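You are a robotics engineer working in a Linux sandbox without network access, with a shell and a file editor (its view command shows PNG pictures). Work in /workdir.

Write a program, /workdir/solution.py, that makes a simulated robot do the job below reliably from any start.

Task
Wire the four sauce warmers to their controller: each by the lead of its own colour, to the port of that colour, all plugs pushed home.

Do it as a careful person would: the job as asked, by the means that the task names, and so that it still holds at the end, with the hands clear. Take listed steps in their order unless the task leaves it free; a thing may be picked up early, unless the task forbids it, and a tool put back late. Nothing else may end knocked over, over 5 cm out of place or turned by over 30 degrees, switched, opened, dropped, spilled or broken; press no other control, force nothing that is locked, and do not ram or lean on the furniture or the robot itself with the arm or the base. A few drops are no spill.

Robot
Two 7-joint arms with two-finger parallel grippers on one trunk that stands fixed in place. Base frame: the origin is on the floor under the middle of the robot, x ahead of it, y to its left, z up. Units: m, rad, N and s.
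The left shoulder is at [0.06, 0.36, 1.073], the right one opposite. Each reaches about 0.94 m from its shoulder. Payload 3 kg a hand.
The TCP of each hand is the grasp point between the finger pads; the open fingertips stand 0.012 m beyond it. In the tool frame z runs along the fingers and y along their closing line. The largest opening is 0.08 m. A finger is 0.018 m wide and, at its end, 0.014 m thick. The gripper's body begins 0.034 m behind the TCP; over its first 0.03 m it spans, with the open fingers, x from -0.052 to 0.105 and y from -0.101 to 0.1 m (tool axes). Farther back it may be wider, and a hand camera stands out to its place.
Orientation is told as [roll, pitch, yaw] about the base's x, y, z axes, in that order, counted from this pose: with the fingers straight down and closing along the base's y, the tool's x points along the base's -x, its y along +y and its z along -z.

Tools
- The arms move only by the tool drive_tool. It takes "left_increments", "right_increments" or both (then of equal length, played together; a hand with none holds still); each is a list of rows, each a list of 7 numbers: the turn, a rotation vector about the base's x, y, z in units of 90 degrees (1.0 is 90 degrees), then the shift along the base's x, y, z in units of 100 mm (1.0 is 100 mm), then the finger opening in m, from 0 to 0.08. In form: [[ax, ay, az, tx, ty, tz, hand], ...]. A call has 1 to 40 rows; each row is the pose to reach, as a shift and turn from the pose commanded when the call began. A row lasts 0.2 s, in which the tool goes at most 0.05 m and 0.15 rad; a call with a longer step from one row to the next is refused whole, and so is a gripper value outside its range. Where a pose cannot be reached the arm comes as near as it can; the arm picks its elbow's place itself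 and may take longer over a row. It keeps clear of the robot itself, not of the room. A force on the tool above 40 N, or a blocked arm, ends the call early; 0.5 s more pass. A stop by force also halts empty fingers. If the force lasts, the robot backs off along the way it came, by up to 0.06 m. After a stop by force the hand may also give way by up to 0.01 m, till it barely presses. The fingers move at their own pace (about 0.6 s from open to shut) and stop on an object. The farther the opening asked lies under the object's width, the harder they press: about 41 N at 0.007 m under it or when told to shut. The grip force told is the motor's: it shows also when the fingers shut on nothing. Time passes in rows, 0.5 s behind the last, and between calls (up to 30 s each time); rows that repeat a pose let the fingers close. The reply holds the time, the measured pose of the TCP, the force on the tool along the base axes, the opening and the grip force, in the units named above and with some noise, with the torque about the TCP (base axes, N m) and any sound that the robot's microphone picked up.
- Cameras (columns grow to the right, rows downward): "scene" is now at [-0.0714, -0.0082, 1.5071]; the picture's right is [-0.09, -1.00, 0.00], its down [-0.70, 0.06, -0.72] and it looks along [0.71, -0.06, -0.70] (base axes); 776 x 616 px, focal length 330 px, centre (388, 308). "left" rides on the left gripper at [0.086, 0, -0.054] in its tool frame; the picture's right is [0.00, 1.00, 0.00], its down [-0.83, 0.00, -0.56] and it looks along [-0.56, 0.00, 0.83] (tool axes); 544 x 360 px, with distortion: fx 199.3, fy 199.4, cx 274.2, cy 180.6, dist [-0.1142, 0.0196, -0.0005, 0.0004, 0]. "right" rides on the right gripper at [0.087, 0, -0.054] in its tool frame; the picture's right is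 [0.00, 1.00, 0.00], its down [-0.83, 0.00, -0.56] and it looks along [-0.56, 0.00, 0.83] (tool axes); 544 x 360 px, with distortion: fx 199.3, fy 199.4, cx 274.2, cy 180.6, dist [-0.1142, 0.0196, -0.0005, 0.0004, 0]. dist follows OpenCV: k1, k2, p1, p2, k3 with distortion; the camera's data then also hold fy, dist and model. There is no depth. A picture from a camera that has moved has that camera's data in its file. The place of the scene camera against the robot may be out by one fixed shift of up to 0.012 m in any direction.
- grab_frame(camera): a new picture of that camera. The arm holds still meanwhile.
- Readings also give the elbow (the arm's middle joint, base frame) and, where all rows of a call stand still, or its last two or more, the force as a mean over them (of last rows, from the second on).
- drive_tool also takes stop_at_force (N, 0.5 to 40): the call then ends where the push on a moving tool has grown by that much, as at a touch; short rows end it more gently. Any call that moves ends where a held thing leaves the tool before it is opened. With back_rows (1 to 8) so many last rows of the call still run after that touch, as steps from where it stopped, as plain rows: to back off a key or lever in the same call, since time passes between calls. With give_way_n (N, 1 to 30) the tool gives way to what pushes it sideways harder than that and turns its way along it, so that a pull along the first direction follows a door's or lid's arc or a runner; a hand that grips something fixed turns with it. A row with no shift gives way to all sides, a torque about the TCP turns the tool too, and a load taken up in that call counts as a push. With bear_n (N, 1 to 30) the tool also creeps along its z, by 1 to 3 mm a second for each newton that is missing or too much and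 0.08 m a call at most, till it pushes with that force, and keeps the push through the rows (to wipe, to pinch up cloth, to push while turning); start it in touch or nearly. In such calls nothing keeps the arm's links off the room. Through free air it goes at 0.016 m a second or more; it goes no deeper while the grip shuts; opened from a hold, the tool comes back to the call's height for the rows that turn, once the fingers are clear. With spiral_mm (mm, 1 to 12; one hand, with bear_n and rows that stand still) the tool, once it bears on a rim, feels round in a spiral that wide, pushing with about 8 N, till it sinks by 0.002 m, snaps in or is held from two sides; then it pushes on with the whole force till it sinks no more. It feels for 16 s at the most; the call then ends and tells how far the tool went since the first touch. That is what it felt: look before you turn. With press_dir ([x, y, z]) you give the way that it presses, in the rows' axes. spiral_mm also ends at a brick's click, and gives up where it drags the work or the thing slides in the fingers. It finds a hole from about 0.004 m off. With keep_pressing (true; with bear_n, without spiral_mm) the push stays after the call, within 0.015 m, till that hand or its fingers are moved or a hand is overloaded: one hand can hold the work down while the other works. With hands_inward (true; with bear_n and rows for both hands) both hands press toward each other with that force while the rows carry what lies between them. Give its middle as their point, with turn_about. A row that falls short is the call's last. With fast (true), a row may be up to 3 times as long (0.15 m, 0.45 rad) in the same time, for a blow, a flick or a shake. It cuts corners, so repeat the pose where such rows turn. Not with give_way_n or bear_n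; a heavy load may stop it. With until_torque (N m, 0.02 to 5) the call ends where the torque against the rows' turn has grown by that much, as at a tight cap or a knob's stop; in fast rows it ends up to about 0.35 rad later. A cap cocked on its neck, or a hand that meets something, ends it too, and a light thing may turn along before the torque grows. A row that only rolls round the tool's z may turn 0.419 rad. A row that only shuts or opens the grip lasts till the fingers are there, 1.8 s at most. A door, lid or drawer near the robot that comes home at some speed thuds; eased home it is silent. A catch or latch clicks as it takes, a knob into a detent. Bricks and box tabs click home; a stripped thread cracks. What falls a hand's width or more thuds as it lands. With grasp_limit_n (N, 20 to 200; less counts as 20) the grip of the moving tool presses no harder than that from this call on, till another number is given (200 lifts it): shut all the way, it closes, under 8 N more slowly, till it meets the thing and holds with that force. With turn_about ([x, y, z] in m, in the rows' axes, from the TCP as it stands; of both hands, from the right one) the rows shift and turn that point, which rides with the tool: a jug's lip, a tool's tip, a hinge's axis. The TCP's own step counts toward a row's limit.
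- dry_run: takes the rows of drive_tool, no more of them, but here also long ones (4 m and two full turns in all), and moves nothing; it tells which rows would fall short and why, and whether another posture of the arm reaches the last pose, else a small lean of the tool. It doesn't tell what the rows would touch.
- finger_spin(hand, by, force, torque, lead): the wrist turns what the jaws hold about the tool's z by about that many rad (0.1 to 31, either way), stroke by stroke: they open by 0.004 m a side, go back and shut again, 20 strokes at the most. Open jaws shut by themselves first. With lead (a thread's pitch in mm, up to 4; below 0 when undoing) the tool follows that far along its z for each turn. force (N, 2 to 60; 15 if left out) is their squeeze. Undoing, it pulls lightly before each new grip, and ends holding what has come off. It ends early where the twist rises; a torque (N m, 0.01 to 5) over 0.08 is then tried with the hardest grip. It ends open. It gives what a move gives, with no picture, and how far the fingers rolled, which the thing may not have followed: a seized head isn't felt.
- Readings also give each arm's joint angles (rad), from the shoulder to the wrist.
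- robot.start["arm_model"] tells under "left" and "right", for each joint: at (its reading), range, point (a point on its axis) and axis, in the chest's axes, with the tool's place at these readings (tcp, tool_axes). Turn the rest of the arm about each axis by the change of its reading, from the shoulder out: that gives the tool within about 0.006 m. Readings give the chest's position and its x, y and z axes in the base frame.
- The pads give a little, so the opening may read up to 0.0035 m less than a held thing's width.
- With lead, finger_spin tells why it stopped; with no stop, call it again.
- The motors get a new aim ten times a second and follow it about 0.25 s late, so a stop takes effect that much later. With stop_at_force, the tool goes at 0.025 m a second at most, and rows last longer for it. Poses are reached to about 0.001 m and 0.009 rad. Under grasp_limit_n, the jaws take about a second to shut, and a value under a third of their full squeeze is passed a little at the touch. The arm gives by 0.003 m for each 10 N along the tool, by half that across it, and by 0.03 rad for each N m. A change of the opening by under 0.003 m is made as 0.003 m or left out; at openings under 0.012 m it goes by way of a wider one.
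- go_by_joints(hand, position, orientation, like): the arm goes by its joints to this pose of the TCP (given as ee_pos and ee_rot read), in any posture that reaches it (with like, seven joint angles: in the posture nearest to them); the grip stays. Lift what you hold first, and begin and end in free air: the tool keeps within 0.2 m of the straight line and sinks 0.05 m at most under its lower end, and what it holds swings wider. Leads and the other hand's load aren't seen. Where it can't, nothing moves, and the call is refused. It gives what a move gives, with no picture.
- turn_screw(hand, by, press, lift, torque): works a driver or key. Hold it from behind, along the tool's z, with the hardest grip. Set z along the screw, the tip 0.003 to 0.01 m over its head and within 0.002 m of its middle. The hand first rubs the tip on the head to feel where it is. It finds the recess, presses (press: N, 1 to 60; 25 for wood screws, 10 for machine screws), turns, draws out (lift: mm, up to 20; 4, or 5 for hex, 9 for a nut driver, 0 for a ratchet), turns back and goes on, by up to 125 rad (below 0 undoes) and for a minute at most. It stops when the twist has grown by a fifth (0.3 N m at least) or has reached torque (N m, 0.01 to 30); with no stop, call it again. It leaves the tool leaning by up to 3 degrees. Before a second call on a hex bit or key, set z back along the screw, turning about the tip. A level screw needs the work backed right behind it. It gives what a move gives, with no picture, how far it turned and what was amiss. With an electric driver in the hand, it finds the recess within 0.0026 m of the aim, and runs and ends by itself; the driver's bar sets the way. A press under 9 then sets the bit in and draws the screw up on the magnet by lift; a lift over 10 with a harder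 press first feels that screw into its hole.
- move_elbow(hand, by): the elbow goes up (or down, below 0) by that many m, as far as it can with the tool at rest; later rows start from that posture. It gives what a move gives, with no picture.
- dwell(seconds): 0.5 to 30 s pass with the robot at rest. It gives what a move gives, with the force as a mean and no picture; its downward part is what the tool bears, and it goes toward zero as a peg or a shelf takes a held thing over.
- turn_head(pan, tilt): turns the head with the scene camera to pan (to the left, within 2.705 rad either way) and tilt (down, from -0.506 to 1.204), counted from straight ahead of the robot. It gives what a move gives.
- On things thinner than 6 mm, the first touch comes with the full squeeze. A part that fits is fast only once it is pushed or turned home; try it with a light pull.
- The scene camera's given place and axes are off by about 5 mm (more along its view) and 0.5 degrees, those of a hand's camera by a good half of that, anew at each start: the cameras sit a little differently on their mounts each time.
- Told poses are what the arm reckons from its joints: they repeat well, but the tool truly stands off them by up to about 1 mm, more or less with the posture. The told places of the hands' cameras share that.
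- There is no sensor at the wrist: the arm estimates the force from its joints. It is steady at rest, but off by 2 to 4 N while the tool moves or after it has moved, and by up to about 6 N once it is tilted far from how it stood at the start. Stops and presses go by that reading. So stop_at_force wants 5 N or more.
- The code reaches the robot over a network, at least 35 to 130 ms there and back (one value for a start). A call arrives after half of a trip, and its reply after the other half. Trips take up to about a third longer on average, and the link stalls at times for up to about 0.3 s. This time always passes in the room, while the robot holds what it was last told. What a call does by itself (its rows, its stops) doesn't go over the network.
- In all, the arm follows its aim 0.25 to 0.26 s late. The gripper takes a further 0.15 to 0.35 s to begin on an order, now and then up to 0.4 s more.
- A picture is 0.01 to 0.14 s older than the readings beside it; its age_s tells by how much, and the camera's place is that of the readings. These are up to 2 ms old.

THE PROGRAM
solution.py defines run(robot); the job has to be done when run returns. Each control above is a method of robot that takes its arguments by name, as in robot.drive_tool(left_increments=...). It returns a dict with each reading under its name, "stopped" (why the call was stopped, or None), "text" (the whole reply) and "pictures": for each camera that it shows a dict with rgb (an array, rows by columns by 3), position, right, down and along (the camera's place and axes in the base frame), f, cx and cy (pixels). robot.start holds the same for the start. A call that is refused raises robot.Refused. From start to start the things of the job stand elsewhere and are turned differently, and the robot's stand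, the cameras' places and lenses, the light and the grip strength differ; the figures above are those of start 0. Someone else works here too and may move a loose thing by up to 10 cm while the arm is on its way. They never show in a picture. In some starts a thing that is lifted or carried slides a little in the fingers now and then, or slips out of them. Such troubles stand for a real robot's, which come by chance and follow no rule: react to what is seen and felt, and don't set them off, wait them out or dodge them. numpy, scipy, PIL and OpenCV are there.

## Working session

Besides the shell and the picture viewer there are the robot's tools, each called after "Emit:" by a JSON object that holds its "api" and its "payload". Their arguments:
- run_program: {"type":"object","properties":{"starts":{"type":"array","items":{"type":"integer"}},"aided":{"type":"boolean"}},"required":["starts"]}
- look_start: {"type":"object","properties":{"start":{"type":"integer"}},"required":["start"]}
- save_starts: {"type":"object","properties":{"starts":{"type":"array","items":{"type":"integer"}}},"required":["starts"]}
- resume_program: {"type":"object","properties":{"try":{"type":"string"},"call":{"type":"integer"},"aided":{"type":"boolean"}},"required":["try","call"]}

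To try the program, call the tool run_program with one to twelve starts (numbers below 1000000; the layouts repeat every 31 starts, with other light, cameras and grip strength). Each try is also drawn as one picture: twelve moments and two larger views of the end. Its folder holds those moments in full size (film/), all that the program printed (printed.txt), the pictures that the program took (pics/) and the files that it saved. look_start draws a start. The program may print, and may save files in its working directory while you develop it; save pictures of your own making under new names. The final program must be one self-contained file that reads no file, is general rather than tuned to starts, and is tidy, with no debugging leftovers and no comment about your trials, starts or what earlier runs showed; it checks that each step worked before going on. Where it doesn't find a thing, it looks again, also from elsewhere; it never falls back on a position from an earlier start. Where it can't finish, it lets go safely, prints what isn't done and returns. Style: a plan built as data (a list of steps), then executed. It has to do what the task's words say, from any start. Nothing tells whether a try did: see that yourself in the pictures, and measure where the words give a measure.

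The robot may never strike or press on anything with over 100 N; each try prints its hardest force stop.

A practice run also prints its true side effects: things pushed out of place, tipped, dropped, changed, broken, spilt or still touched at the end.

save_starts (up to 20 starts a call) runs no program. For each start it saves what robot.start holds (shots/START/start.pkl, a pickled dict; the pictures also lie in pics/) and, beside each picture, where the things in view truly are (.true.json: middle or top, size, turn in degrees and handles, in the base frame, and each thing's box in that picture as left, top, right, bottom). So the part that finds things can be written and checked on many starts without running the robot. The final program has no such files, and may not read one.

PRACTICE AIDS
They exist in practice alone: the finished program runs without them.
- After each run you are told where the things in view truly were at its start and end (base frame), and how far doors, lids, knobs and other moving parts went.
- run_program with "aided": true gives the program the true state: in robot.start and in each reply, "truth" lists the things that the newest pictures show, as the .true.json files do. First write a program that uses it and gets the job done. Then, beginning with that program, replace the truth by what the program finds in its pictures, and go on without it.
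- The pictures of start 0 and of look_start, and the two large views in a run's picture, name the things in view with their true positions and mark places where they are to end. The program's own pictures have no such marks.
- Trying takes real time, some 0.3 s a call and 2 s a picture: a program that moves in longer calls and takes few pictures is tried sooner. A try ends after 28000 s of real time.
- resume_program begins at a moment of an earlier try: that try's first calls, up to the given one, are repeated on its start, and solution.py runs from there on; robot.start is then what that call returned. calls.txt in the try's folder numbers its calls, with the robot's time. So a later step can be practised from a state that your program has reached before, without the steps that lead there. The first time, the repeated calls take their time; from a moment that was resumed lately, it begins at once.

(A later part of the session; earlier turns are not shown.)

```bash
cd /workdir/dev && cat p5_bench.py
```

```text
# ---------------------------------------------------------------- the table

@dataclass(frozen=True)
class Socket:
    box: str
    colour: str

    def __str__(self):
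        return f"the {self.colour} port" if self.box == CONTROLLER else f"the {self.colour} warmer"

    @property
    def partner(self):
        """The socket for the other end of the lead."""
        return Socket(self.colour if self.box == CONTROLLER else CONTROLLER, self.colour)


class Bench:
    """What is known of the things on the table, and where that leaves room for a hand."""

    def __init__(self):
        self.table_z = BENCH_HEIGHT
        self.edge = None            # two points on the table's near edge
        self.boxes = {}
        self.loose = []             # plugs that lie on the table
        self.filled = set()         # sockets with a plug in them
        self.felt_home = set()      # those of them where it was felt to go home
        self.home = set()           # those where it is seen to be home
        self.views = []             # the latest ones, with the boxes masked out

    def at_height(self, point, height):
        return np.array([point[0], point[1], self.table_z + height])

    def from_edge(self, point):
        """How far a point lies in from the table's near edge."""
        right, left = self.edge
        return point[0] - np.interp(point[1], [right[1], left[1]], [right[0], left[0]])

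    def from_middle(self, point):
        """How far a point lies to the left of the controller."""
        return point[1] - self.boxes[CONTROLLER].origin[1]

    def from_boxes(self, points):
        return np.min([distance_from_box(box, points) for box in self.boxes.values()], axis=0)

    def plug_at(self, socket, gap=0.0):
        """A plug in line with a socket, a gap short of being home."""
        box = self.boxes[socket.box]
        origin = box.socket(socket.colour) - heading(box.yaw) * (PLUG_HALF_LENGTH + gap)
        return Plug(socket.colour, origin, box.yaw)

    def sockets_for(self, colour):
        """A lead's two sockets. First comes the one toward which the lead trails from its loose plugs."""
        port, warmer = Socket(CONTROLLER, colour), Socket(colour, colour)
        pointing = sum(heading(plug.yaw) @ self.onward(port) for plug in self.plugs_of(colour))
        return (port, warmer) if pointing >= 0 else (warmer, port)

    def onward(self, socket):
        """The way along the table from a socket to its partner."""
        return np.array([0.0, np.sign(self.plug_at(socket.partner).origin[1] - self.plug_at(socket).origin[1]), 0.0])

    def plugs_of(self, colour):
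        return [plug for plug in self.loose if plug.colour == colour and self.from_edge(plug.origin) > -0.005]

    def plugs_for(self, socket):
        """The loose plugs for a socket. The left plug suits the left socket; that leaves no loop in the lead."""
        plugs = self.plugs_of(socket.colour)
        left = leftward(sum(wrap(plug.yaw) for plug in plugs) / 2)
        return sorted(plugs, key=lambda plug: plug.origin @ left * self.onward(socket)[1])

    def trace(self, plug, length=0.6 * LEAD_LENGTH):
        return trace_lead(self.views, plug, length, self.table_z)

    def pinned(self, colour):
        """Where a loose lead runs under a box, as (length of lead up to there, plug, point), the shortest first."""
        places = []
        for plug in self.plugs_of(colour):
            points = np.array([plug.origin, *(spot.origin for spot in self.trace(plug))])
            gaps = self.from_boxes(points)
            gaps[-1] -= 0.012 * (len(points) * TRACE_STEP < 0.6 * LEAD_LENGTH)
            places += [(index * TRACE_STEP, plug, points[index]) for index in np.flatnonzero(gaps < 0.003)[:1]]
        return sorted(places, key=lambda place: place[0])

    def apron(self, socket):
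        """Points on the table under a plugged-in plug and the part of its lead that stands in the air."""
        plug = self.plug_at(socket)
        return self.at_height(plug.origin, PLUG_HALF_WIDTH) - np.outer(np.linspace(0, APRON, 9), heading(plug.yaw))

    def course(self, socket, plug):
        """Points along which the lead will roughly lie once this plug is in the socket."""
        apron = self.apron(socket)
        return np.vstack([apron, np.linspace(apron[-1], plug.origin - 0.18 * heading(plug.yaw), 25)])

    def in_the_way(self, socket, plug, other):
        """Whether another plug would be covered, flung round or pushed off the table if this one went into the socket."""
        apron = self.apron(socket)
        if other.colour != plug.colour:
            return distance_from_plug(other, apron).min() < 0.015
        return (distance_from_plug(other, self.course(socket, plug)).min() < 0.025
                or (apron[-1] - other.origin) @ heading(other.yaw) > 0.65 * LEAD_LENGTH
                or self.from_edge(other.origin) < EDGE_MARGIN)

    def loose_count(self, colour):
        return 2 - sum(socket.colour == colour for socket in self.filled)

    def others(self, plug):
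        return [other for other in self.loose
                if other.colour != plug.colour or np.linalg.norm(other.origin - plug.origin) > 0.012]

    # -------- taking in pictures

    def table_only(self, view):
        """The view without the boxes and the plugs that stick in them."""
        solids = [part for box in self.boxes.values() for part in box_outlines(box)]
        return view.without(solids + [plug_corners(self.plug_at(socket)) for socket in self.filled])

    def update_box(self, name, views, area=None, tolerance=0.0):
        """Find a box again where it was, else in the area. Tells whether it was seen.

        A place that is known is kept unless the new one differs by more than the tolerance.
        """
        known = self.boxes.get(name)
        found = self.refit(known, views) if known else []
        if area and not found:
            neighbours = [box for other, box in self.boxes.items() if other != name]
            found = [box for box in find_boxes(views, name, area, self.table_z)
                     if all(distance_from_box(other, footprint(box)).min() > 0 for other in neighbours)]
        if found and not known:
            self.boxes[name] = found[0]
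        elif found and np.linalg.norm(footprint(found[0])[:5] - footprint(known)[:5], axis=1).max() > tolerance:
            note('box', name, known, '->', found[0])
            self.boxes[name] = replace(found[0], colours=known.colours)
        return bool(found)

    def refit(self, box, views):
        """The box where it was, or pushed a little back, if the views show it there."""
        for back in (0.0, 0.007, 0.014):
            origin = self.at_height(box.origin + back * heading(box.yaw), SOCKET_HEIGHT)
            fitted, agreeing = fit_box(views, replace(box, origin=origin), height_doubt=0.001)
            if agreeing > 0.5:
                return [fitted]
        return []

    def update_plugs(self, views):
        """Find all loose plugs in front of the boxes."""
        self.views = [self.table_only(view) for view in views]
        middle = self.boxes[CONTROLLER].origin[1]
        area = (min(point[0] for point in self.edge) - 0.01, max(box.origin[0] for box in self.boxes.values()) + 0.03,
                middle - TABLE_END - 0.03, middle + TABLE_END + 0.03)
        self.loose = []
        for colour in COLOURS:
            if self.loose_count(colour):
                self.loose += find_plugs(self.views, colour, area, self.table_z)[:self.loose_count(colour)]

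    def update_boxes_near(self, view, point):
        for name, box in list(self.boxes.items()):
            if distance_from_box(box, point) < 0.16:
                self.update_box(name, [view], tolerance=0.003)

    def update_near(self, view, point):
        """Take in a close view of the things round a point."""
        self.update_boxes_near(view, point)
        view = self.table_only(view)
        self.views.append(view)
        self.loose = [plug for plug in self.loose if np.linalg.norm(plug.origin - point) > 0.085]
        for colour in COLOURS:
            for plug in find_plugs([view], colour, around(point, 0.1), self.table_z)[:self.loose_count(colour)]:
                self.loose = self.others(plug) + [plug]

    # -------- room and clutter

    def room(self, poses, opening, apart_from=None):
        """The least distance of the hand from the boxes and from the plugs that stick in them."""
        points = hand_at(poses, opening)
        gaps = [distance_from_box(box, points).min() for box in self.boxes.values()
                if min(np.linalg.norm(box.origin - pose.position) for pose in poses) < 0.35]
        gaps += [distance_from_plug(self.plug_at(socket, way), points + sag * UP).min()
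                 for socket in self.filled - {apart_from} for way, sag in ((0.0, 0.0), (0.035, 0.008))]
        return min([points[:, :len(HAND_POINTS), 2].min() - self.table_z - 0.003, *gaps])

    def room_from_loose(self, poses, opening, plug):
        """The least distance of the hand from the loose plugs other than this one."""
        points = hand_at(poses, opening).reshape(-1, 3)
        return min((distance_from_plug(other, points).min() for other in self.others(plug)), default=1.0)

    def covered(self, place, xs, ys, height, colours=tuple(COLOURS), views=None):
        """The share of a patch that leads cover. It is given in the frame of a plug or a spot."""
        points = carry(frame(turned("z", place.yaw), self.at_height(place.origin, height)), grid(xs, ys, [0.0]))
        return seen_leads(views or self.views, colours, points).mean()

    def finger_clutter(self, plug, grasp, views=None):
        """How far leads cover the table under the left and the right finger and on their way in."""
        spot = Plug(plug.colour, plug.origin + grasp.along * heading(plug.yaw), plug.yaw + grasp.turn)
        xs, ys = np.linspace(-0.01, 0.01, 9), np.linspace(0.008, grasp.opening / 2 + 0.015, 9)
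        return [self.covered(spot, xs, side * ys, LEAD_RADIUS, views=views) for side in (1, -1)]

    # -------- choosing how to take hold

    def grasps_for(self, plug, penalties):
        """The ways of taking a plug that leave room for the hand, as (cost, grasp)."""
        views = [self.views[-1].without([plug_body(plug)])]
        foreign = [colour for colour in COLOURS if colour != plug.colour]
        width = np.linspace(-0.005, 0.005, 5)
        options = []
        for along, turn in grid([0.0, -0.005, -0.01, 0.005, 0.01], GRASP_TURNS):
            beside = self.finger_clutter(plug, Grasp(along, turn), views)
            across = self.covered(plug, np.linspace(along - 0.01, PLUG_TIP, 15), width,
                                  2 * PLUG_HALF_WIDTH + LEAD_RADIUS, foreign, self.views[-1:])
            cost = 35 * abs(along) + 0.6 * (along > 0) + 25 * across
            options += [(cost + 10 * sum(beside), Grasp(along, turn)),
                        (cost + 0.2 + sum(beside) + 2 * min(beside), Grasp(along, turn, clearance=0.005))]
        for entry, turn in grid(GRASP_ENTRIES, [0.0, math.pi]):
            clutter = (sum(self.finger_clutter(plug, Grasp(entry, turn), views))
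                       + self.covered(plug, entry + np.linspace(-0.01, 0.01, 9), width, LEAD_RADIUS, foreign, views))
            options.append((1.5 + 10 * abs(entry) + 6 * clutter, Grasp(0.0, turn, entry=entry)))
        options = [(cost + penalties[grasp.kind] + abs(math.sin(grasp.turn)) + grasp.backward * (0.3 if grasp.entry else 1)
                    + (TILT - tilt) + 1.5 * abs(roll), replace(grasp, tilt=tilt, roll=roll))
                   for cost, grasp in options for tilt, roll in GRASP_LEANS]
        return self.with_room(plug, options)

    def with_room(self, plug, options):
        """The cheaper of these grasps that leave room for the hand; little room costs more."""
        kept, best = [], math.inf
        for cost, grasp in sorted(options, key=lambda option: option[0]):
            if cost > best + 1.5:
                break
            if grasp.reach > 0.0155:
                continue
            poses = [grasp.pose(plug), grasp.entry_pose(plug)] if grasp.entry else [grasp.pose(plug)]
            room = min(self.room(poses, grasp.opening), self.room_from_loose(poses, grasp.opening, plug) + 0.002)
            if room > 0.002:
                kept.append((cost + 150 * max(0.0, 0.006 - room), grasp))
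                best = min(best, kept[-1][0])
        return kept

    def pinches_for(self, spots, best, within=math.inf):
        """The ways of pinching a lead at a spot near the one with the best index, as (cost, pose, index)."""
        options = []
        for index, spot in list(enumerate(spots))[3:-2:2]:
            if self.from_edge(spot.origin) > 0.012 and abs(index - best) * TRACE_STEP < within:
                grasps = [Grasp(0.0, turn, 0.0, 0.0, -0.001) for turn in GRASP_TURNS]
                costs = [abs(math.sin(grasp.turn)) + 0.2 * abs(wrap(spot.yaw + grasp.turn)) + 0.03 * abs(index - best)
                         + 15 * sum(self.finger_clutter(spot, grasp)) for grasp in grasps]
                lying = replace(spot, colour=None, origin=self.at_height(spot.origin, PLUG_HALF_WIDTH))
                options += [(cost, grasp.pose(lying), index) for cost, grasp in self.with_room(lying, zip(costs, grasps))]
        return options

    def rake_for(self, plug):
        """Where shut fingers come down behind a plug to draw it into the open."""
        box = min(self.boxes.values(), key=lambda box: distance_from_box(box, plug.origin))
        fingers, options = finger_points(0.0), []
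        for turn, along, tilt, roll in grid([0.0, 0.25, -0.25, 0.5, -0.5], [-0.011, -0.02, 0.0],
                                            [TILT, 0.38], [0.0, 0.17, -0.17, 0.34, -0.34]):
            pose = Pose(plug.origin + along * heading(plug.yaw), box.yaw + turn, tilt, roll)
            pose = pose.shifted(0.01, up=self.table_z + 0.003 - carry(pose.place, fingers)[:, 2].min())
            while distance_from_plug(plug, carry(pose.place, fingers)).min() < 0.0025:
                pose = pose.shifted(0.001)
            room = min(self.room([pose], 0.0), self.room_from_loose([pose], 0.0, plug) + 0.002)
            slant = abs(math.cos(plug.yaw - pose.yaw))
            cost = (0.4 * abs(turn) + 0.7 * slant + 15 * abs(along + 0.011) + 2 * (tilt - TILT) + abs(roll)
                    + 200 * max(0.0, 0.004 - room))
            options.append((cost, pose))
        return min(options, key=lambda option: option[0])[1]

    # -------- choosing where to go

    def exposure(self, plug, course=()):
        """How badly a plug would lie: near the edge, the boxes, other plugs, or leads that stand in the air."""
        leads = np.vstack([np.zeros((1, 3)), *course, *(self.apron(socket) for socket in self.filled)])
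        track = plug.origin - np.outer([0.0, 0.04, 0.08], heading(plug.yaw))
        from_plugs = min((distance_from_plug(other, track).min() for other in self.loose), default=1.0)
        return (2 * max(0.0, 0.07 - self.from_edge(plug.origin)) + 2 * max(0.0, 0.07 - self.from_boxes(plug.origin))
                + 4 * max(0.0, 0.04 - from_plugs) + 8 * max(0.0, 0.035 - distance_from_plug(plug, leads).min()))

    def clutter(self, plug):
        """How far leads cover the table under and beside a place for a plug."""
        xs = np.linspace(-0.024, 0.024, 13)
        return (self.covered(plug, xs, np.linspace(-0.008, 0.008, 5), LEAD_RADIUS)
                + self.covered(plug, xs, np.linspace(-0.03, 0.03, 16), LEAD_RADIUS))

    def free_places(self, plug, suits, course=()):
        """Places to move a plug to that suit the caller, the best first. Going pin first is best."""
        def effort(place):
            shift = (place.origin - plug.origin) * [1, 1, 0]
            return (0.6 * np.linalg.norm(shift) + max(0.0, -shift @ heading(plug.yaw))
                    + 0.03 * abs(wrap(place.yaw - plug.yaw)))

        def is_open(place):
            beside_the_boxes = abs(self.from_middle(place.origin)) > TABLE_END - 0.12
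            return beside_the_boxes or place.origin[0] < self.boxes[CONTROLLER].origin[0] - 0.055

        corner = [max(point[0] for point in self.edge), self.boxes[CONTROLLER].origin[1]]
        places = [Plug(plug.colour, self.at_height(corner + spot[:2], PLUG_HALF_WIDTH), spot[2])
                  for spot in grid(np.arange(0.045, 0.23, 0.013), np.linspace(-0.66, 0.66, 89), np.linspace(-1.5, 1.5, 7))]
        places = (place for place in sorted(places, key=effort) if is_open(place) and suits(place))
        costs = [(effort(place) + self.exposure(place, course), place) for place in itertools.islice(places, 2000)]
        likely = sorted(costs, key=lambda pair: pair[0])[:500]
        return [place for _, place in sorted(likely, key=lambda pair: pair[0] + self.clutter(pair[1]))]

    def way_aside(self, pose, side):
        """Poses that lead from this one along the front of the table to its end; none if there is no room."""
        for lane, slope in grid([0.09, 0.075, 0.06], [1.0, 0.0]):
            inward = lane - self.from_edge(pose.position)
            outward = TABLE_END - side * self.from_middle(pose.position)
            first, last = (replace(pose, position=pose.position + [inward, side * way, 0.0])
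                           for way in (min(slope * abs(inward), outward), outward))
            if self.room(pose.steps_to(first, 0.015) + first.steps_to(last, 0.03), 0.0) > 0.003:
                return [pose, first, last]
        return []

    def tow_goals(self, pose, end, trailing, colour):
        """Poses to draw a pinched lead to, the best first. A length of it trails toward a point."""
        anchors = [self.plug_at(socket).origin for socket in self.filled if socket.colour == colour]
        goals = []
        for way, angle in grid([0.05, 0.08, 0.12, 0.16, 0.21], np.arange(24) * math.pi / 12):
            goal = replace(pose, position=pose.position + way * heading(angle))
            back = (end - goal.position) * [1, 1, 0]
            drawn = np.linalg.norm(back) - trailing
            plug = Plug(colour, self.at_height(end - drawn * back / np.linalg.norm(back), PLUG_HALF_WIDTH),
                        math.atan2(back[1], back[0]))
            if (self.from_edge(goal.position) > 0.02 and self.room(pose.steps_to(goal, 0.03), FINGER_GAP) > 0.002
                    and all(np.linalg.norm(goal.position - anchor) < LEAD_LENGTH - trailing - 0.02 for anchor in anchors)):
                goals.append((0.3 * way + (self.exposure(plug) + self.clutter(plug) if drawn > 0.035 else 2 - 5 * drawn), goal))
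        return [goal for _, goal in sorted(goals, key=lambda goal: goal[0])]

    def approach_for(self, socket, hold):
        """The best way in at a socket, as (room, roll about the plug, gap to come down at)."""
        options = []
        for roll, gap in grid(np.linspace(-0.6, 0.6, 13), [0.024, 0.016]):
            last, first = (hold.pose(self.plug_at(socket, way), roll) for way in (0.0, gap))
            room = self.room([last, first, first.shifted(up=0.025), first.shifted(up=0.055)], 2 * PLUG_HALF_WIDTH, socket)
            options.append((abs(roll) - 10 * gap + 200 * max(0.0, 0.003 - room), room, roll, gap))
        return min(options)[1:]
```

```bash
cd /workdir/dev && sed -n 1,330p p6_job.py
```

```text
# ---------------------------------------------------------------- the job

class Job:
    """The robot's skills. Each checks what it did and raises Trouble if it went wrong."""

    def __init__(self, robot):
        self.arms = [Arm(robot, hand) for hand in HANDS]
        self.bench = Bench()
        self.tries = collections.Counter()      # of each means, since a plug was last picked up
        self.cleared = collections.Counter()    # tries at moving plugs out of the way of each socket
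        self.relaid = collections.Counter()     # times that each socket's plug was laid down for a better hold
        self.pressed = collections.Counter()    # tries at pressing each socket's plug home
        self.watched = None                     # the point last looked at closely
        self.surveyed = False                   # nothing was touched since the last survey

    # -------- getting about

    def overhead(self, pose):
        return pose.at_height(max(pose.position[2], self.bench.table_z + TRAVEL_HEIGHT))

    def rise(self, arm):
        """Go straight up, clear of the boxes."""
        top = self.overhead(arm.pose)
        if top.position[2] > arm.pose.position[2] + 0.01:
            arm.haul(top) if arm.hold else arm.go(top, 0.025)

    def cross(self, arm, goal, opening=None):
        """Go with an empty hand to over a pose, above the boxes' heads."""
        self.rise(arm)
        if opening is not None:
            arm.asked_opening = opening
        arm.go(self.overhead(goal))

    def travel(self, arm, goal, opening=None):
        """The same, with the other arm out of the way."""
        self.stand_clear(arm)
        self.cross(arm, goal, opening)

    def carry_to(self, arm, goal):
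        """Bring the held plug over a pose, low down and round the fronts of the boxes."""
        bench, goal = self.bench, arm.unwound(goal)
        for back in np.arange(0.0, 0.2, 0.02):
            track = np.linspace(arm.pose.position, goal.shifted(-back).position, 20)[3:-2]
            track[:, 2] = bench.table_z
            if bench.from_boxes(track).min() > 0.015:
                break
        for corner in [goal.shifted(-back), goal] if back else [goal]:
            for height in CARRY_HEIGHTS:
                first, last = (pose.at_height(bench.table_z + height) for pose in (arm.pose, corner))
                if bench.room(first.steps_to(last, 0.015), 2 * PLUG_HALF_WIDTH) > 0.009:
                    break
            note('carry', height, back)
            arm.haul(first)
            arm.haul(last)

    def descend(self, arm, goal):
        if np.linalg.norm(goal.position - arm.pose.position) > 0.003 and arm.feel(goal) > 0.004:
            raise Trouble(f"the {arm.hand} hand met something on its way down")

    def park(self, arm):
        rest = Pose(self.bench.at_height((0.47, 0.42 * arm.side), 0.27), 0.0, 0.0)
        if np.linalg.norm(arm.pose.position - rest.position) > 0.02:
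            self.cross(arm, rest)
            arm.straighten()

    def stand_clear(self, working=None):
        for arm in self.arms:
            if arm is not working:
                self.park(arm)

    # -------- looking

    def overlook(self, arm, shift=(0.0, 0.0, 0.0)):
        """Bring a hand high over its half of the table."""
        place = self.bench.at_height((0.6, 0.2), 0.24) + shift
        self.cross(arm, Pose(place * [1, arm.side, 1], 0.0, 0.0), 0.08)

    def calibrate(self):
        """Learn each hand camera's colour cast and its true place on the tool."""
        for arm in self.arms:
            for shift in VANTAGE_SHIFTS:
                self.overlook(arm, shift)
                arm.go(replace(arm.pose, tilt=-0.3))
                views = [arm.look()]
                arm.grip(0.035)
                views.append(arm.look())
                mount = calibrate_mount(views)
                if mount is not None:
                    arm.eye.mount = mount
                    break
            self.overlook(arm)
            arm.eye.cast = measure_cast(arm.look(), self.bench.table_z)

    def survey(self, colour=None):
        """Find the boxes and the loose plugs; looks from elsewhere while a box or a plug of the colour is missing."""
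        bench, views = self.bench, []

        def complete():
            return colour is None or len(bench.plugs_of(colour)) == bench.loose_count(colour)

        if self.surveyed and colour and complete():
            return
        self.watched = None
        for round_, shift in enumerate(VANTAGE_SHIFTS):
            for arm in sorted(self.arms, key=lambda arm: abs(arm.pose.position[1])):
                self.overlook(arm, shift)
                views.append(arm.look())
            for name in (CONTROLLER, *COLOURS):
                bench.update_box(name, views[-2:], (0.6, 1.05, -0.65, 0.65), 0.005)
            if len(bench.boxes) > len(COLOURS):
                bench.edge = bench.edge or find_table_edge(views, bench.table_z)
                bench.update_plugs(views)
                self.surveyed = True
                if round_ > 0 or complete():
                    return
        raise Trouble("not all the boxes were found")

    def feel_table(self):
        """Measure the table's height with a light touch on a bare spot."""
        bench = self.bench
        middle = Plug(None, bench.boxes[CONTROLLER].origin - [0.12, 0, 0], 0.0)
        for place in bench.free_places(middle, lambda place: place.yaw == 0):
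            pose = Pose(bench.at_height(place.origin, 0.0), 0.0)
            if bench.room([pose.shifted(up=0.014)], 0.0) > 0.015:
                arm = max(self.arms, key=lambda arm: arm.spare_reach(pose))
                self.travel(arm, pose, 0.0)
                arm.touch(pose, 0.025)
                bench.table_z = np.clip(carry(arm.pose.place, finger_points(0.0))[:, 2].min(),
                                        BENCH_HEIGHT - 0.012, BENCH_HEIGHT + 0.012)
                self.surveyed = False
                return

    def look_closely(self, point):
        """Look straight down on the things round a point, unless that was just done."""
        if self.watched is None or np.linalg.norm(point - self.watched) > 0.06:
            pose = self.overhead(Pose(point, 0.0, 0.0).shifted(0.03))
            arm = max(self.arms, key=lambda arm: arm.spare_reach(pose))
            self.travel(arm, arm.within_reach(pose), 0.08)
            self.bench.update_near(arm.look(), point)
            self.watched = point

    def inspect(self, socket):
        """Look at a socket from near by and note whether its plug is home."""
        bench = self.bench
        for _ in range(3):
            plug = bench.plug_at(socket)
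            pose = Pose(bench.at_height(plug.origin, 0.125), plug.yaw, 0.1).shifted(-0.03)
            if bench.room([pose], 0.08) < 0.02:
                pose = self.overhead(pose)
            arm = min(self.serving(socket), key=lambda arm: np.linalg.norm(arm.pose.position - pose.position))
            self.travel(arm, pose, 0.08)
            self.descend(arm, pose)
            view = arm.look()
            if bench.update_box(socket.box, [view], around(plug.origin, 0.13)):
                gap = measure_seat([view], bench.boxes[socket.box], socket.colour)
                note('seat', socket, gap, socket in bench.felt_home)
                allowed = 0.0055 if socket in bench.felt_home else 0.0025
                (bench.filled.discard if gap is None else bench.filled.add)(socket)
                (bench.home.add if gap is not None and gap < allowed else bench.home.discard)(socket)
                return
            self.survey()
        raise Trouble(f"{socket} isn't in sight")

    # -------- taking hold

    def cheapest(self, options, arms, preferred=()):
        """Of (cost, pose, detail) options the best that an arm can reach, as (cost, arm, pose, detail)."""
        ranked = [(cost + (arm not in preferred) + 10 * max(0.0, 0.03 - arm.spare_reach(pose)), arm, pose, detail)
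                  for (cost, pose, detail), arm in itertools.product(options, arms)
                  if min(arm.spare_reach(pose), arm.spare_reach(self.overhead(pose))) > 0.003]
        out_of_reach = set()
        for option in sorted(ranked, key=lambda option: option[0]):
            _, arm, pose, _ = option
            posture = arm, round(wrap(pose.yaw) / 0.5), pose.tilt
            if posture not in out_of_reach:
                self.stand_clear(arm)
                if arm.can_follow([self.overhead(pose), pose]):
                    return option
                out_of_reach.add(posture)
        return None

    def take(self, plug, takers):
        """Pick up a plug and return the arm. One that can't be had yet is worked into the open instead."""
        bench, tries = self.bench, self.tries
        self.look_closely(plug.origin)
        near = [other for other in bench.loose
                if other.colour == plug.colour and np.linalg.norm(other.origin - plug.origin) < 0.025]
        if not near:
            raise Trouble(f"the {plug.colour} plug isn't where it seemed to be")
        plug = near[0]
        penalties = {kind: 2.0 * tries[kind] for kind in ("direct", "sliding")}
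        options = [(cost, grasp.pose(plug), grasp) for cost, grasp in bench.grasps_for(plug, penalties)]
        choice = self.cheapest(options, self.arms, takers)
        note('take', plug, *((choice[0], choice[1].hand, choice[3]) if choice else ()))
        if choice and choice[0] < 3.8 + 2 * tries["towing"] + 2 * tries["raking"]:
            _, arm, _, grasp = choice
            tries[grasp.kind] += 1
            self.pick_up(arm, plug, grasp)
            tries.clear()
            return arm
        tries["direct"] = tries["sliding"] = 0
        if bench.from_boxes(plug.origin) < 0.07 and tries["raking"] <= tries["towing"]:
            tries["raking"] += 1
            self.rake(plug)
        else:
            tries["towing"] += 1
            self.draw_out(bench.trace(plug), plug.origin, PLUG_TAIL)
        return None

    def pick_up(self, arm, plug, grasp):
        """Take a plug by the sides of its body."""
        bench = self.bench
        hover = grasp.pose(plug).shifted(up=0.04)
        self.travel(arm, hover, grasp.opening)
        self.descend(arm, hover)
        seen, agreeing = fit_plug([bench.views[-1], arm.look()], plug, [0.003, 0.003, 0.002, 0.15, 0.08])
        note('hover', seen, agreeing)
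        if agreeing < 0.4 or np.linalg.norm((seen.origin - plug.origin)[:2]) > 0.006:
            raise Trouble(f"the {plug.colour} plug isn't where it was")
        raised = max(0.0, seen.origin[2] - bench.table_z - PLUG_HALF_WIDTH - 0.0015)
        plug = replace(seen, origin=bench.at_height(seen.origin, PLUG_HALF_WIDTH + raised))
        entry = grasp.entry_pose(plug)
        arm.haul(entry.shifted(up=0.04)) if grasp.entry else arm.go(entry.shifted(up=0.025), 0.01)
        if arm.feel(entry, enough=0.006) > 0.006:
            raise Trouble(f"the fingers met something beside the {plug.colour} plug")
        if grasp.entry:
            arm.feel(grasp.pose(plug).at_height(arm.pose.position[2] + 0.0005))
        arm.grip(0.0)
        if not 0.0105 < arm.opening < 0.0135:
            note('opening', arm.opening)
            arm.grip(grasp.opening)
            raise Trouble(f"the fingers didn't shut on the {plug.colour} plug")
        offset = turned("ZX", [arm.pose.yaw, arm.pose.roll]).T @ (plug.origin - arm.pose.position)
        arm.hold = Hold(plug.colour, offset * [1, 0, 1], grasp.tilt, grasp.backward, sure=not grasp.entry)
        note('hold', arm.hold.offset * 1000, arm.opening)
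        bench.loose = bench.others(plug)
        bench.views = [view.without([plug_corners(plug)]) for view in bench.views]
        if grasp.entry:
            arm.haul(entry.at_height(arm.pose.position[2] + 0.003))

    def put_down(self, arm, takers, course=(), margin=0.03, suits=lambda place: True):
        """Lay the held plug on a free place off a lead's course, a margin within the reach of a taker."""
        bench, hold = self.bench, arm.hold

        def in_reach(place):
            return (suits(place) and arm.spare_reach(hold.pose(place)) > 0.01
                    and max(taker.spare_reach(Grasp().pose(place)) for taker in takers) > margin)

        for place in bench.free_places(hold.plug(arm.pose), in_reach, course):
            pose = hold.pose(place)
            if (bench.room([pose, Grasp().pose(place)], FINGER_GAP) > 0.008
                    and bench.room_from_loose([pose, Grasp().pose(place)], FINGER_GAP, place) > 0.005):
                note('put', place, bench.exposure(place, course), bench.clutter(place))
                self.carry_to(arm, pose)
                if arm.feel(pose, 6.0, 0.006) > 0.015:
                    raise Trouble(f"the {hold.colour} plug didn't get down to the table")
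                return self.let_go(arm)
        raise Trouble(f"there is no free place for the {hold.colour} plug")

    def let_go(self, arm):
        arm.grip(FINGER_GAP)
        arm.hold = None
        arm.go(arm.pose.shifted(up=0.03), 0.01)

    def tow(self, arm, pinch, way):
        """Pinch a lead, draw it through some poses just over the table, and lay it down."""
        self.travel(arm, pinch, FINGER_GAP)
        if not arm.touch(pinch, 0.005):
            raise Trouble("the fingers met something beside the lead")
        arm.nudge(0.0007 * UP)
        arm.grip(0.0)
        note('pinched', arm.opening, arm.pose.position * 1000)
        try:
            if not 0.001 < arm.opening < 0.0045:
                raise Trouble("the fingers didn't shut on the lead")
            for pose in way:
                arm.haul(pose)
            arm.feel(way[-1].at_height(pinch.position[2] + 0.004))
        finally:
            self.let_go(arm)

    def draw_out(self, spots, end, beyond):
        """Tow a lead by one of its spots, so that its plug comes into the open.

        The spots lead back to the end, where the plug lies or the lead leaves the table;
        beyond is the length of lead from the first spot on.
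        """
        bench = self.bench
        choice = self.cheapest(bench.pinches_for(spots, 6), self.arms)
        if choice is None:
            raise Trouble("there is no room to pinch the lead")
        _, arm, pinch, index = choice
        lifted = pinch.shifted(up=TOW_HEIGHT)
        goals = bench.tow_goals(lifted, end, beyond + TRACE_STEP * index, spots[0].colour)
        goal = next((goal for goal in goals if arm.spare_reach(goal) > 0.01), None)
        note('tow', choice[0], arm.hand, pinch, index, goal)
        if goal is None:
            raise Trouble(f"there is no room to draw the {spots[0].colour} lead out")
        self.tow(arm, pinch, [lifted, goal])

    def draw_aside(self, colour, arm):
        """Tow a lead by its middle to the arm's end of the table. Tells whether there was room for that."""
        bench = self.bench

        def pinches():
            options = [(cost, pinch, bench.way_aside(pinch.shifted(up=TOW_HEIGHT), arm.side))
                       for plug in bench.plugs_of(colour)
                       for cost, pinch, _ in bench.pinches_for(bench.trace(plug), LEAD_LENGTH / 2 / TRACE_STEP, 0.04)]
            return [(cost, pinch, way) for cost, pinch, way in options
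                    if cost < 2 and way and arm.spare_reach(way[-1]) > 0.01]

        if rough := pinches():
            self.look_closely(bench.at_height(rough[0][1].position, 0.0))
        choice = self.cheapest(pinches(), [arm])
        if choice:
            note('aside', choice[0], *choice[2:3], *choice[3][1:])
            self.tow(arm, *choice[2:])
        return choice is not None

    def carry_aside(self, plug, arm, lane):
        """Carry a plug, pin first, to the arm's end of the table, so far in from the edge."""
        bench, side = self.bench, arm.side
        if taker := self.take(plug, [arm]):
            taker.haul(self.overhead(taker.pose))
            self.put_down(taker, [arm], suits=lambda place: taker is not arm or (
                side * bench.from_middle(place.origin) > TABLE_END - 0.09 and side * place.yaw > 1.2
                and bench.from_edge(place.origin) > lane))
```

```bash
cd /workdir/dev && sed -n 331,640p p6_job.py; cat x_log.py x_tail.py build.sh notes.sh
```

```text
    def pull_out(self, arm, point, length):
        """Free a held lead from under a box. Drawn straight up, it doesn't drag the box along."""
        bench, start = self.bench, arm.pose
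        box = min(bench.boxes.values(), key=lambda box: distance_from_box(box, point))
        away = (point - footprint(box).mean(0)) * [1, 1, 0]
        tail = arm.hold.plug(start).origin - PLUG_TAIL * heading(arm.hold.plug(start).yaw)
        shift = (point + 0.03 * away / np.linalg.norm(away) - tail) * [1, 1, 0]
        arm.hold = replace(arm.hold, sure=False)
        arm.haul(start.shifted(up=0.015))
        corners = [self.overhead(replace(start, position=start.position + share * shift)) for share in (1, 0.75, 0.5, 0.25, 0)]
        corner = next((pose for pose in corners if bench.room(arm.pose.steps_to(pose, 0.01), 2 * PLUG_HALF_WIDTH) > 0.003),
                      corners[-1])
        note('pull', start, corner, corners[0], length)
        arm.haul(corner)
        arm.haul(corners[0].at_height(bench.table_z + max(length, TRAVEL_HEIGHT)))
        arm.haul(self.overhead(start.shifted(0.04)))

    def rake(self, plug):
        """Draw a plug a little toward the robot with shut fingers."""
        pose = self.bench.rake_for(plug)
        arm = max(self.arms, key=lambda arm: arm.spare_reach(pose))
        note('rake', pose, self.bench.room([pose], 0.0))
        if self.bench.room([pose], 0.0) < 0:
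            raise Trouble(f"there is no room behind the {plug.colour} plug")
        self.travel(arm, pose, 0.0)
        if arm.feel(pose, enough=0.006) > 0.006:
            raise Trouble(f"the fingers didn't get behind the {plug.colour} plug")
        arm.feel(arm.pose.shifted(-0.035), 10.0)
        arm.go(arm.pose.shifted(0.004), 0.01)

    # -------- plugging in

    def serving(self, socket):
        """The arms that reach a socket."""
        pose = plain_hold(socket.colour).pose(self.bench.plug_at(socket))
        arms = sorted(self.arms, key=lambda arm: -arm.spare_reach(pose))
        return arms[:1] + [arm for arm in arms[1:] if arm.spare_reach(pose) > 0.015]

    def fits(self, arm, socket):
        """Whether the arm can plug in as it holds the plug now."""
        hold = arm.hold
        if hold.backward or not hold.sure or arm not in self.serving(socket):
            return False
        room, roll, _ = self.bench.approach_for(socket, hold)
        best_room, best_roll, _ = self.bench.approach_for(socket, plain_hold(hold.colour))
        return (room > min(0.002, best_room - 0.002) and abs(roll) < abs(best_roll) + 0.25
                and arm.spare_reach(hold.pose(self.bench.plug_at(socket), roll)) > 0.005)

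    def line_up(self, arm, socket):
        """Bring the held plug in front of a socket, measuring both on the way. Returns the roll."""
        bench = self.bench
        for _ in range(4):
            _, roll, gap = bench.approach_for(socket, arm.hold)
            aim = bench.plug_at(socket, gap)
            pose = arm.hold.pose(aim, roll).shifted(up=0.055)
            self.carry_to(arm, pose)
            self.descend(arm, pose)
            view = arm.look().without([plug_corners(arm.hold.plug(arm.pose))])
            if not bench.update_box(socket.box, [view]):
                note('box not seen from 55')
                self.rise(arm)
                bench.update_box(socket.box, [arm.look()], around(bench.boxes[socket.box].origin, 0.13))
            elif np.linalg.norm(bench.plug_at(socket, gap).origin - aim.origin) < 0.008:
                bench.update_boxes_near(view, aim.origin)
                self.descend(arm, arm.hold.pose(bench.plug_at(socket, gap), roll))
                self.check_hold(arm)
                return roll
        raise Trouble(f"{socket} isn't in sight")

    def check_hold(self, arm):
        """See how the plug sits in the fingers now."""
        hold = arm.hold
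        slip = measure_slip(arm.look(), hold)
        note('slip', slip, arm.opening)
        if slip is None or abs(slip) > 0.006 or arm.opening < 0.009:
            raise Trouble(f"the {hold.colour} plug isn't properly in the fingers")
        arm.hold = replace(hold, offset=hold.offset + UP * (slip - np.clip(slip / 2, -0.0007, 0.0007)))

    def twists(self, arm, hold, socket):
        """How far the hand has room to roll about the plug in a socket, one way and the other."""
        def has_room(angle):
            pose = hold.pose(self.bench.plug_at(socket), arm.pose.roll + angle)
            return self.bench.room([pose], 2 * PLUG_HALF_WIDTH, socket) > 0.0 and arm.spare_reach(pose) > 0.0

        low, high = (max([angles[0], *itertools.takewhile(has_room, angles)], key=abs)
                     for angles in np.outer([-TWIST, TWIST], np.arange(1, 9) / 8))
        low = max(low, min(-TWIST / 2, high - TWIST))
        return low, min(high, low + TWIST)

    def push(self, arm, hold, socket, depth, firmly):
        """Work a plug into a socket from a depth, giving way sideways. Tells whether the pin went in.

        Twisted to and fro, the pin slides in under less force than would shift the box.
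        """
        axes = turned("z", self.bench.plug_at(socket).yaw)
        start, idle = arm.pose.position - depth * axes[:, 0], arm.force
        twists = self.twists(arm, hold, socket)
        note('   twists', np.array(twists) * 100)
        force, stalls, since_snap = np.zeros(3), 0, 0
        self.bench.felt_home.discard(socket)
        for _ in range(24):
            at_rim = depth < 0.002
            wanted = 8.0 if at_rim and not firmly else 11.0 + 2 * stalls
            shift = axes @ [np.clip((wanted + force[0]) / STIFFNESS, 0.0, 0.002),
                            *(force[1:] - np.clip(force[1:], -2.5, 2.5)) / (2 * STIFFNESS)]
            pressing = force[0] < -4 or not at_rim
            reply = arm.twist(hold, shift, twists) if pressing else arm.nudge(shift)
            progress = (arm.pose.position - start) @ axes[:, 0] - depth
            depth, force = depth + progress, (arm.force - idle) @ axes
            stalls = stalls + 1 if pressing and progress < 0.0004 else 0
            since_snap += "snap" in reply["text"] or since_snap > 0
            note('   push %.1f' % (depth * 1000), force, 'snap' if 'snap' in reply["text"] else '', '%.1f' % (1000 * (arm.pose.position - start)[2]))
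            if reply["stopped"] or since_snap > 2 or stalls > (1 if at_rim else 3) or depth > PIN_LENGTH + 0.007:
                break
        if since_snap:
            self.bench.felt_home.add(socket)
        if not reply["stopped"]:
            arm.nudge(axes[:, 0] * min(force[0], 0.0) / STIFFNESS)
        return depth > 0.002 or since_snap > 0

    def plug_in(self, arm, socket):
        """Push the held plug home, trying a little higher and lower if it meets the rim."""
        bench = self.bench
        roll = self.line_up(arm, socket)
        aim = bench.plug_at(socket, PIN_LENGTH + 0.003)
        for up, firmly in ((0.0, False), (-0.003, False), (0.003, False), (0.0, True), (-0.006, False), (0.006, False)):
            pose = arm.hold.pose(aim, roll).shifted(up=up)
            arm.go(pose.shifted(-0.002).at_height(arm.pose.position[2]), 0.004)
            arm.go(pose, 0.003)
            depth = (arm.pose.position - pose.position) @ heading(aim.yaw) - 0.003
            note('probe', up, turned('z', -aim.yaw) @ (arm.pose.position - pose.position) * 1000)
            if self.push(arm, arm.hold, socket, depth, firmly):
                self.let_go(arm)
                bench.filled.add(socket)
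                return self.inspect(socket)
        arm.go(arm.pose.shifted(-0.008), 0.004)
        raise Trouble(f"the plug doesn't go into {socket}")

    def press_home(self, socket):
        """Take hold of a plug that stands out of its socket, and push it in."""
        bench, arm, hold = self.bench, self.serving(socket)[0], plain_hold(socket.colour)
        self.pressed[socket] += 1
        _, roll, _ = bench.approach_for(socket, hold)
        pose = hold.pose(bench.plug_at(socket, 0.005), roll)
        self.travel(arm, pose, FINGER_GAP)
        self.descend(arm, pose)
        arm.grip(0.0)
        if arm.opening > 0.009:
            self.push(arm, hold, socket, PIN_LENGTH - 0.005, True)
        self.let_go(arm)
        self.inspect(socket)

    # -------- deciding what to do next

    def fetch(self, socket):
        """Do one thing that brings a plug of its colour nearer to a socket."""
        bench = self.bench
        self.survey(socket.colour)
        for rough in bench.plugs_for(socket):
            self.look_closely(rough.origin)
            if bench.plugs_for(socket):
                break
        else:
            return self.retrieve(socket)
        plug, *others = bench.plugs_for(socket)
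        if self.tries["towing"] % 3 == 2:       # this plug is hard to get at
            self.tries["towing"] += 1
            if not others:
                return self.retrieve(socket)
            plug = others[0]
        blockers = [other for other in bench.others(plug)
                    if bench.from_edge(other.origin) > -0.005 and bench.in_the_way(socket, plug, other)]
        note('fetch', socket, plug, *others, '| way', *blockers)
        if blockers and self.cleared[socket] < 4 and not self.tries["towing"]:
            self.cleared[socket] += 1
            takers = self.serving(socket.partner) if blockers[0].colour == socket.colour else self.arms
            if arm := self.take(blockers[0], self.arms):
                self.put_down(arm, takers, bench.course(socket, plug),
                              suits=lambda place: not bench.in_the_way(socket, plug, place))
            return
        arm = self.take(plug, self.serving(socket))
        if arm and self.fits(arm, socket):
            self.plug_in(arm, socket)
        elif arm:
            self.relaid[socket] += 1
            self.put_down(arm, self.serving(socket), margin=0.03 * min(self.relaid[socket], 3))

    def retrieve(self, socket):
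        """Bring a plug that isn't seen back into view, by its lead."""
        bench = self.bench

        def trace():
            spots = bench.trace(bench.plug_at(socket.partner), LEAD_LENGTH - 0.03)
            spots = itertools.takewhile(lambda spot: bench.from_edge(spot.origin) > 0, spots)
            return [replace(spot, yaw=wrap(spot.yaw + math.pi)) for spot in spots][::-1]

        if socket.partner in bench.filled and len(trace()) > 10:
            self.look_closely(trace()[10].origin)
            if (spots := trace()) and (self.tries["towing"] or not bench.plugs_for(socket)):
                return self.draw_out(spots, spots[0].origin, LEAD_LENGTH + PLUG_TAIL - TRACE_STEP * len(spots))
        if not bench.plugs_for(socket):
            raise Trouble(f"found no loose {socket.colour} plug")

    def recover(self):
        """Free the hands after trouble."""
        for arm in self.arms:
            if arm.hold and arm.opening > 0.009:
                with contextlib.suppress(Trouble):
                    self.put_down(arm, self.arms)
            if arm.hold and arm.opening > 0.009:
                with contextlib.suppress(Trouble):
                    arm.feel(arm.pose.at_height(self.bench.table_z + 0.016), 6.0)
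            if arm.hold:
                self.let_go(arm)

    @contextlib.contextmanager
    def attempt(self):
        """One try at something; after trouble the hands are freed for the next."""
        try:
            yield
        except Trouble as trouble:
            note('TROUBLE', trouble)
            self.recover()
        finally:
            self.surveyed = False

    # -------- the steps of the plan

    def set_aside(self, colour):
        """Get a lead out to the nearer end of the table, so that the others aren't laid over it."""
        bench, side = self.bench, 0
        for count in range(5):
            self.survey(colour)
            plugs = bench.plugs_of(colour)
            side = side or np.sign(sum(bench.from_middle(plug.origin - 0.15 * heading(plug.yaw)) for plug in plugs))
            inner = [plug for plug in plugs if side * bench.from_middle(plug.origin) < ASIDE]
            note('set aside', *plugs)
            if not inner:
                return
            arm = max(self.arms, key=lambda arm: arm.side * side)
            with self.attempt():
                if len(inner) == 1:
                    self.carry_aside(inner[0], arm, 0.17)
                elif count > 1 or not self.draw_aside(colour, arm):
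                    self.carry_aside(max(inner, key=lambda plug: bench.from_edge(plug.origin)), arm, 0.11)

    def free_lead(self, colour):
        """If a lead runs under a box, get it out."""
        bench = self.bench
        for _ in range(3):
            self.survey(colour)
            places = bench.pinned(colour)
            note('pinned', *itertools.chain(*places))
            if not places:
                return
            _, plug, point = places[0]
            with self.attempt():
                if arm := self.take(plug, self.arms):
                    self.pull_out(arm, point, min(LEAD_LENGTH + 0.04 - places[-1][0], 0.4))
                    return self.put_down(arm, self.arms)

    def wire(self, colour):
        self.survey(colour)
        for socket in self.bench.sockets_for(colour):
            self.connect(socket)

    def connect(self, socket):
        """Get a plug of its colour home in a socket."""
        bench = self.bench
        self.tries.clear()
        for _ in range(12):
            if socket in bench.home or socket in bench.filled and self.pressed[socket] >= 3:
                break
            with self.attempt():
                self.press_home(socket) if socket in bench.filled else self.fetch(socket)
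        if socket not in bench.home:
            raise Trouble(f"no plug is home in {socket}")


def wiring_plan(job):
    """The steps. The leads of the warmers on the left wait at the table's ends while the others are wired;
    on each side the inner warmer comes first. At last each socket is checked once more."""
    bench = job.bench
    place = {colour: bench.from_middle(bench.boxes[colour].origin) for colour in COLOURS}
    colours = sorted(COLOURS, key=lambda colour: (place[colour] > 0, abs(place[colour])))
    sockets = [Socket(box, colour) for colour in colours for box in (CONTROLLER, colour)]
    return ([(job.set_aside, colour) for colour in colours if place[colour] > 0]
            + [(action, colour) for colour in colours for action in (job.free_lead, job.wire)]
            + [(action, socket) for socket in sockets for action in (job.inspect, job.connect)])


def execute(plan):
    for action, *arguments in plan:
        try:
            note('STEP', action.__name__, *arguments)
            action(*arguments)
        except Trouble as trouble:
            print("Trouble:", trouble)


def run(robot):
    job = Job(robot)
    execute([(job.calibrate,), (job.survey,), (job.feel_table,)])
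    note('table', job.bench.table_z)
    execute(wiring_plan(job))
    execute([(job.stand_clear,)])
    print("home:", len(job.bench.home))


# ---- dev only
import pickle, time
_LOG = open('log.txt', 'a')
np.set_printoptions(precision=4, suppress=True, linewidth=200)
def log(*a): print(*a, file=_LOG, flush=True)
class Spy:
    def __init__(s, r): s.r = r; s.start = r.start; s.Refused = r.Refused; s.n = 0; s.calls = 0; s.truth = r.start.get('truth'); s.last = dict(r.start); s.tag = ''
    def __getattr__(s, name):
        def call(**kw):
            t = time.time(); rep = getattr(s.r, name)(**kw); s.calls += 1
            s.truth = rep.get('truth', s.truth)
            if name == 'grab_frame':
                s.n += 1; pickle.dump({**s.last, **rep, 'cam': kw['camera']}, open(f'p{s.n:03d}_{s.tag}_{kw["camera"]}.pkl', 'wb'))
                log(f'  #{s.calls} pic {s.n} {kw["camera"]}')
            elif name == 'dry_run': log(f'  #{s.calls} dry', [(k, str(rep[k])[:150]) for k in rep if 'short' in k], '%.1fs' % (time.time() - t))
            else:
                s.last.update(rep)
                for h in HANDS:
                    if h + '_increments' in kw or kw.get('hand') == h:
                        extra = [l for l in rep['text'].split('\n') if 'joints allow' not in l and not l.startswith(('left_', 'right_', 'clock', 'chest', 'head', 'truth'))]
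                        log(f"  #{s.calls} [{rep['clock']:.1f} {time.time()-t:.0f}s] {h[0]}{len(kw.get(h+'_increments',[]))}", rep[h+'_ee_pos'], rep[h+'_ee_rot'], 'F', rep[h+'_wrist_force'], 'op', rep[h+'_opening'], {k: v for k, v in kw.items() if 'incr' not in k} or '', rep['stopped'] or '', extra or '')
            return rep
        return call
def tplugs(spy, c): return [np.array(t['centre']) for t in spy.truth or [] if t['name'] == c + ' plug']
MAX_TROUBLES, MAX_CLOCK = 6, 1500
class Abort(Exception): pass
def _fmt(a):
    if isinstance(a, Plug): return f"{a.colour}{np.round(a.origin*1000,1)} y{math.degrees(a.yaw):.0f} p{math.degrees(a.pitch):.1f}"
    if isinstance(a, Box): return f"{np.round(a.origin*1000,1)} y{math.degrees(a.yaw):.1f}"
    if isinstance(a, Pose): return f"P{np.round(a.position*1000)} y{math.degrees(a.yaw):.0f} t{a.tilt:.2f} r{a.roll:.2f}"
    if isinstance(a, Grasp): return f"G(a{a.along*1000:.0f} u{a.turn:.2f} t{a.tilt:.2f} r{a.roll:.2f} c{a.clearance*1000:.0f} e{a.entry*1000:.0f})"
    if isinstance(a, np.ndarray): return str(np.round(a, 1))
    if isinstance(a, float): return f"{a:.4f}"
    return str(a)
def note(*a):
    log(*map(_fmt, a), '@%d p%d' % (_SPY.calls, _SPY.n) if not a[0].startswith('  ') else '')
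    if a[0] == 'TROUBLE':
        _SPY.troubles += 1
        if _SPY.troubles > MAX_TROUBLES: raise Abort('troubles')
    if a[0] in ('fetch', 'STEP') and _SPY.last['clock'] > MAX_CLOCK: raise Abort('clock')
    if _SPY.truth:
        for x in a:
            if isinstance(x, Plug) and x.origin[2] > .5 and a[0] in ('hover',):
                P = tplugs(_SPY, x.colour)
                if P: log('      err', np.round((x.origin - min(P, key=lambda p: np.linalg.norm(p - x.origin))) * 1000, 1)); break
_run = run
def run(robot):
    global _SPY
    _SPY = Spy(robot); _SPY.troubles = 0
    try: _run(_SPY)
    except Abort as e: print('abort', e)
    except Exception:
        import traceback; log(traceback.format_exc()); print(traceback.format_exc()[-400:])
#!/bin/bash
cd /workdir/dev
P="p0_head.py p1_vision.py p2_plugs.py p3_space.py p4_arm.py p5_bench.py p6_job.py"
if [ "$1" = final ]; then cat $P | grep -v '^ *note(' > ../solution.py; else cat $P x_log.py x_tail.py $2 > ../solution.py; fi
cd ..; python3 -m py_compile solution.py; python3 -m pyflakes solution.py 2>/dev/null; wc -l solution.py
#!/bin/bash
# notes.sh run [regex-to-drop]
grep -v "^  #" /workdir/runs/$1/log.txt | grep -v "^   " | grep -Ev "^(box|carry|hover|hold|probe|slip|STEP (cal|surv|feel)|table${2:+|$2})" | sed -E 's/ 747\.[0-9]\]/]/g; s/ p-?[0-9]+\.[0-9]//g; s/\.[0-9] / /g; s/\.[0-9]\]/]/g; s/  +/ /g; s/\[ /[/g' | cut -c1-190
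```

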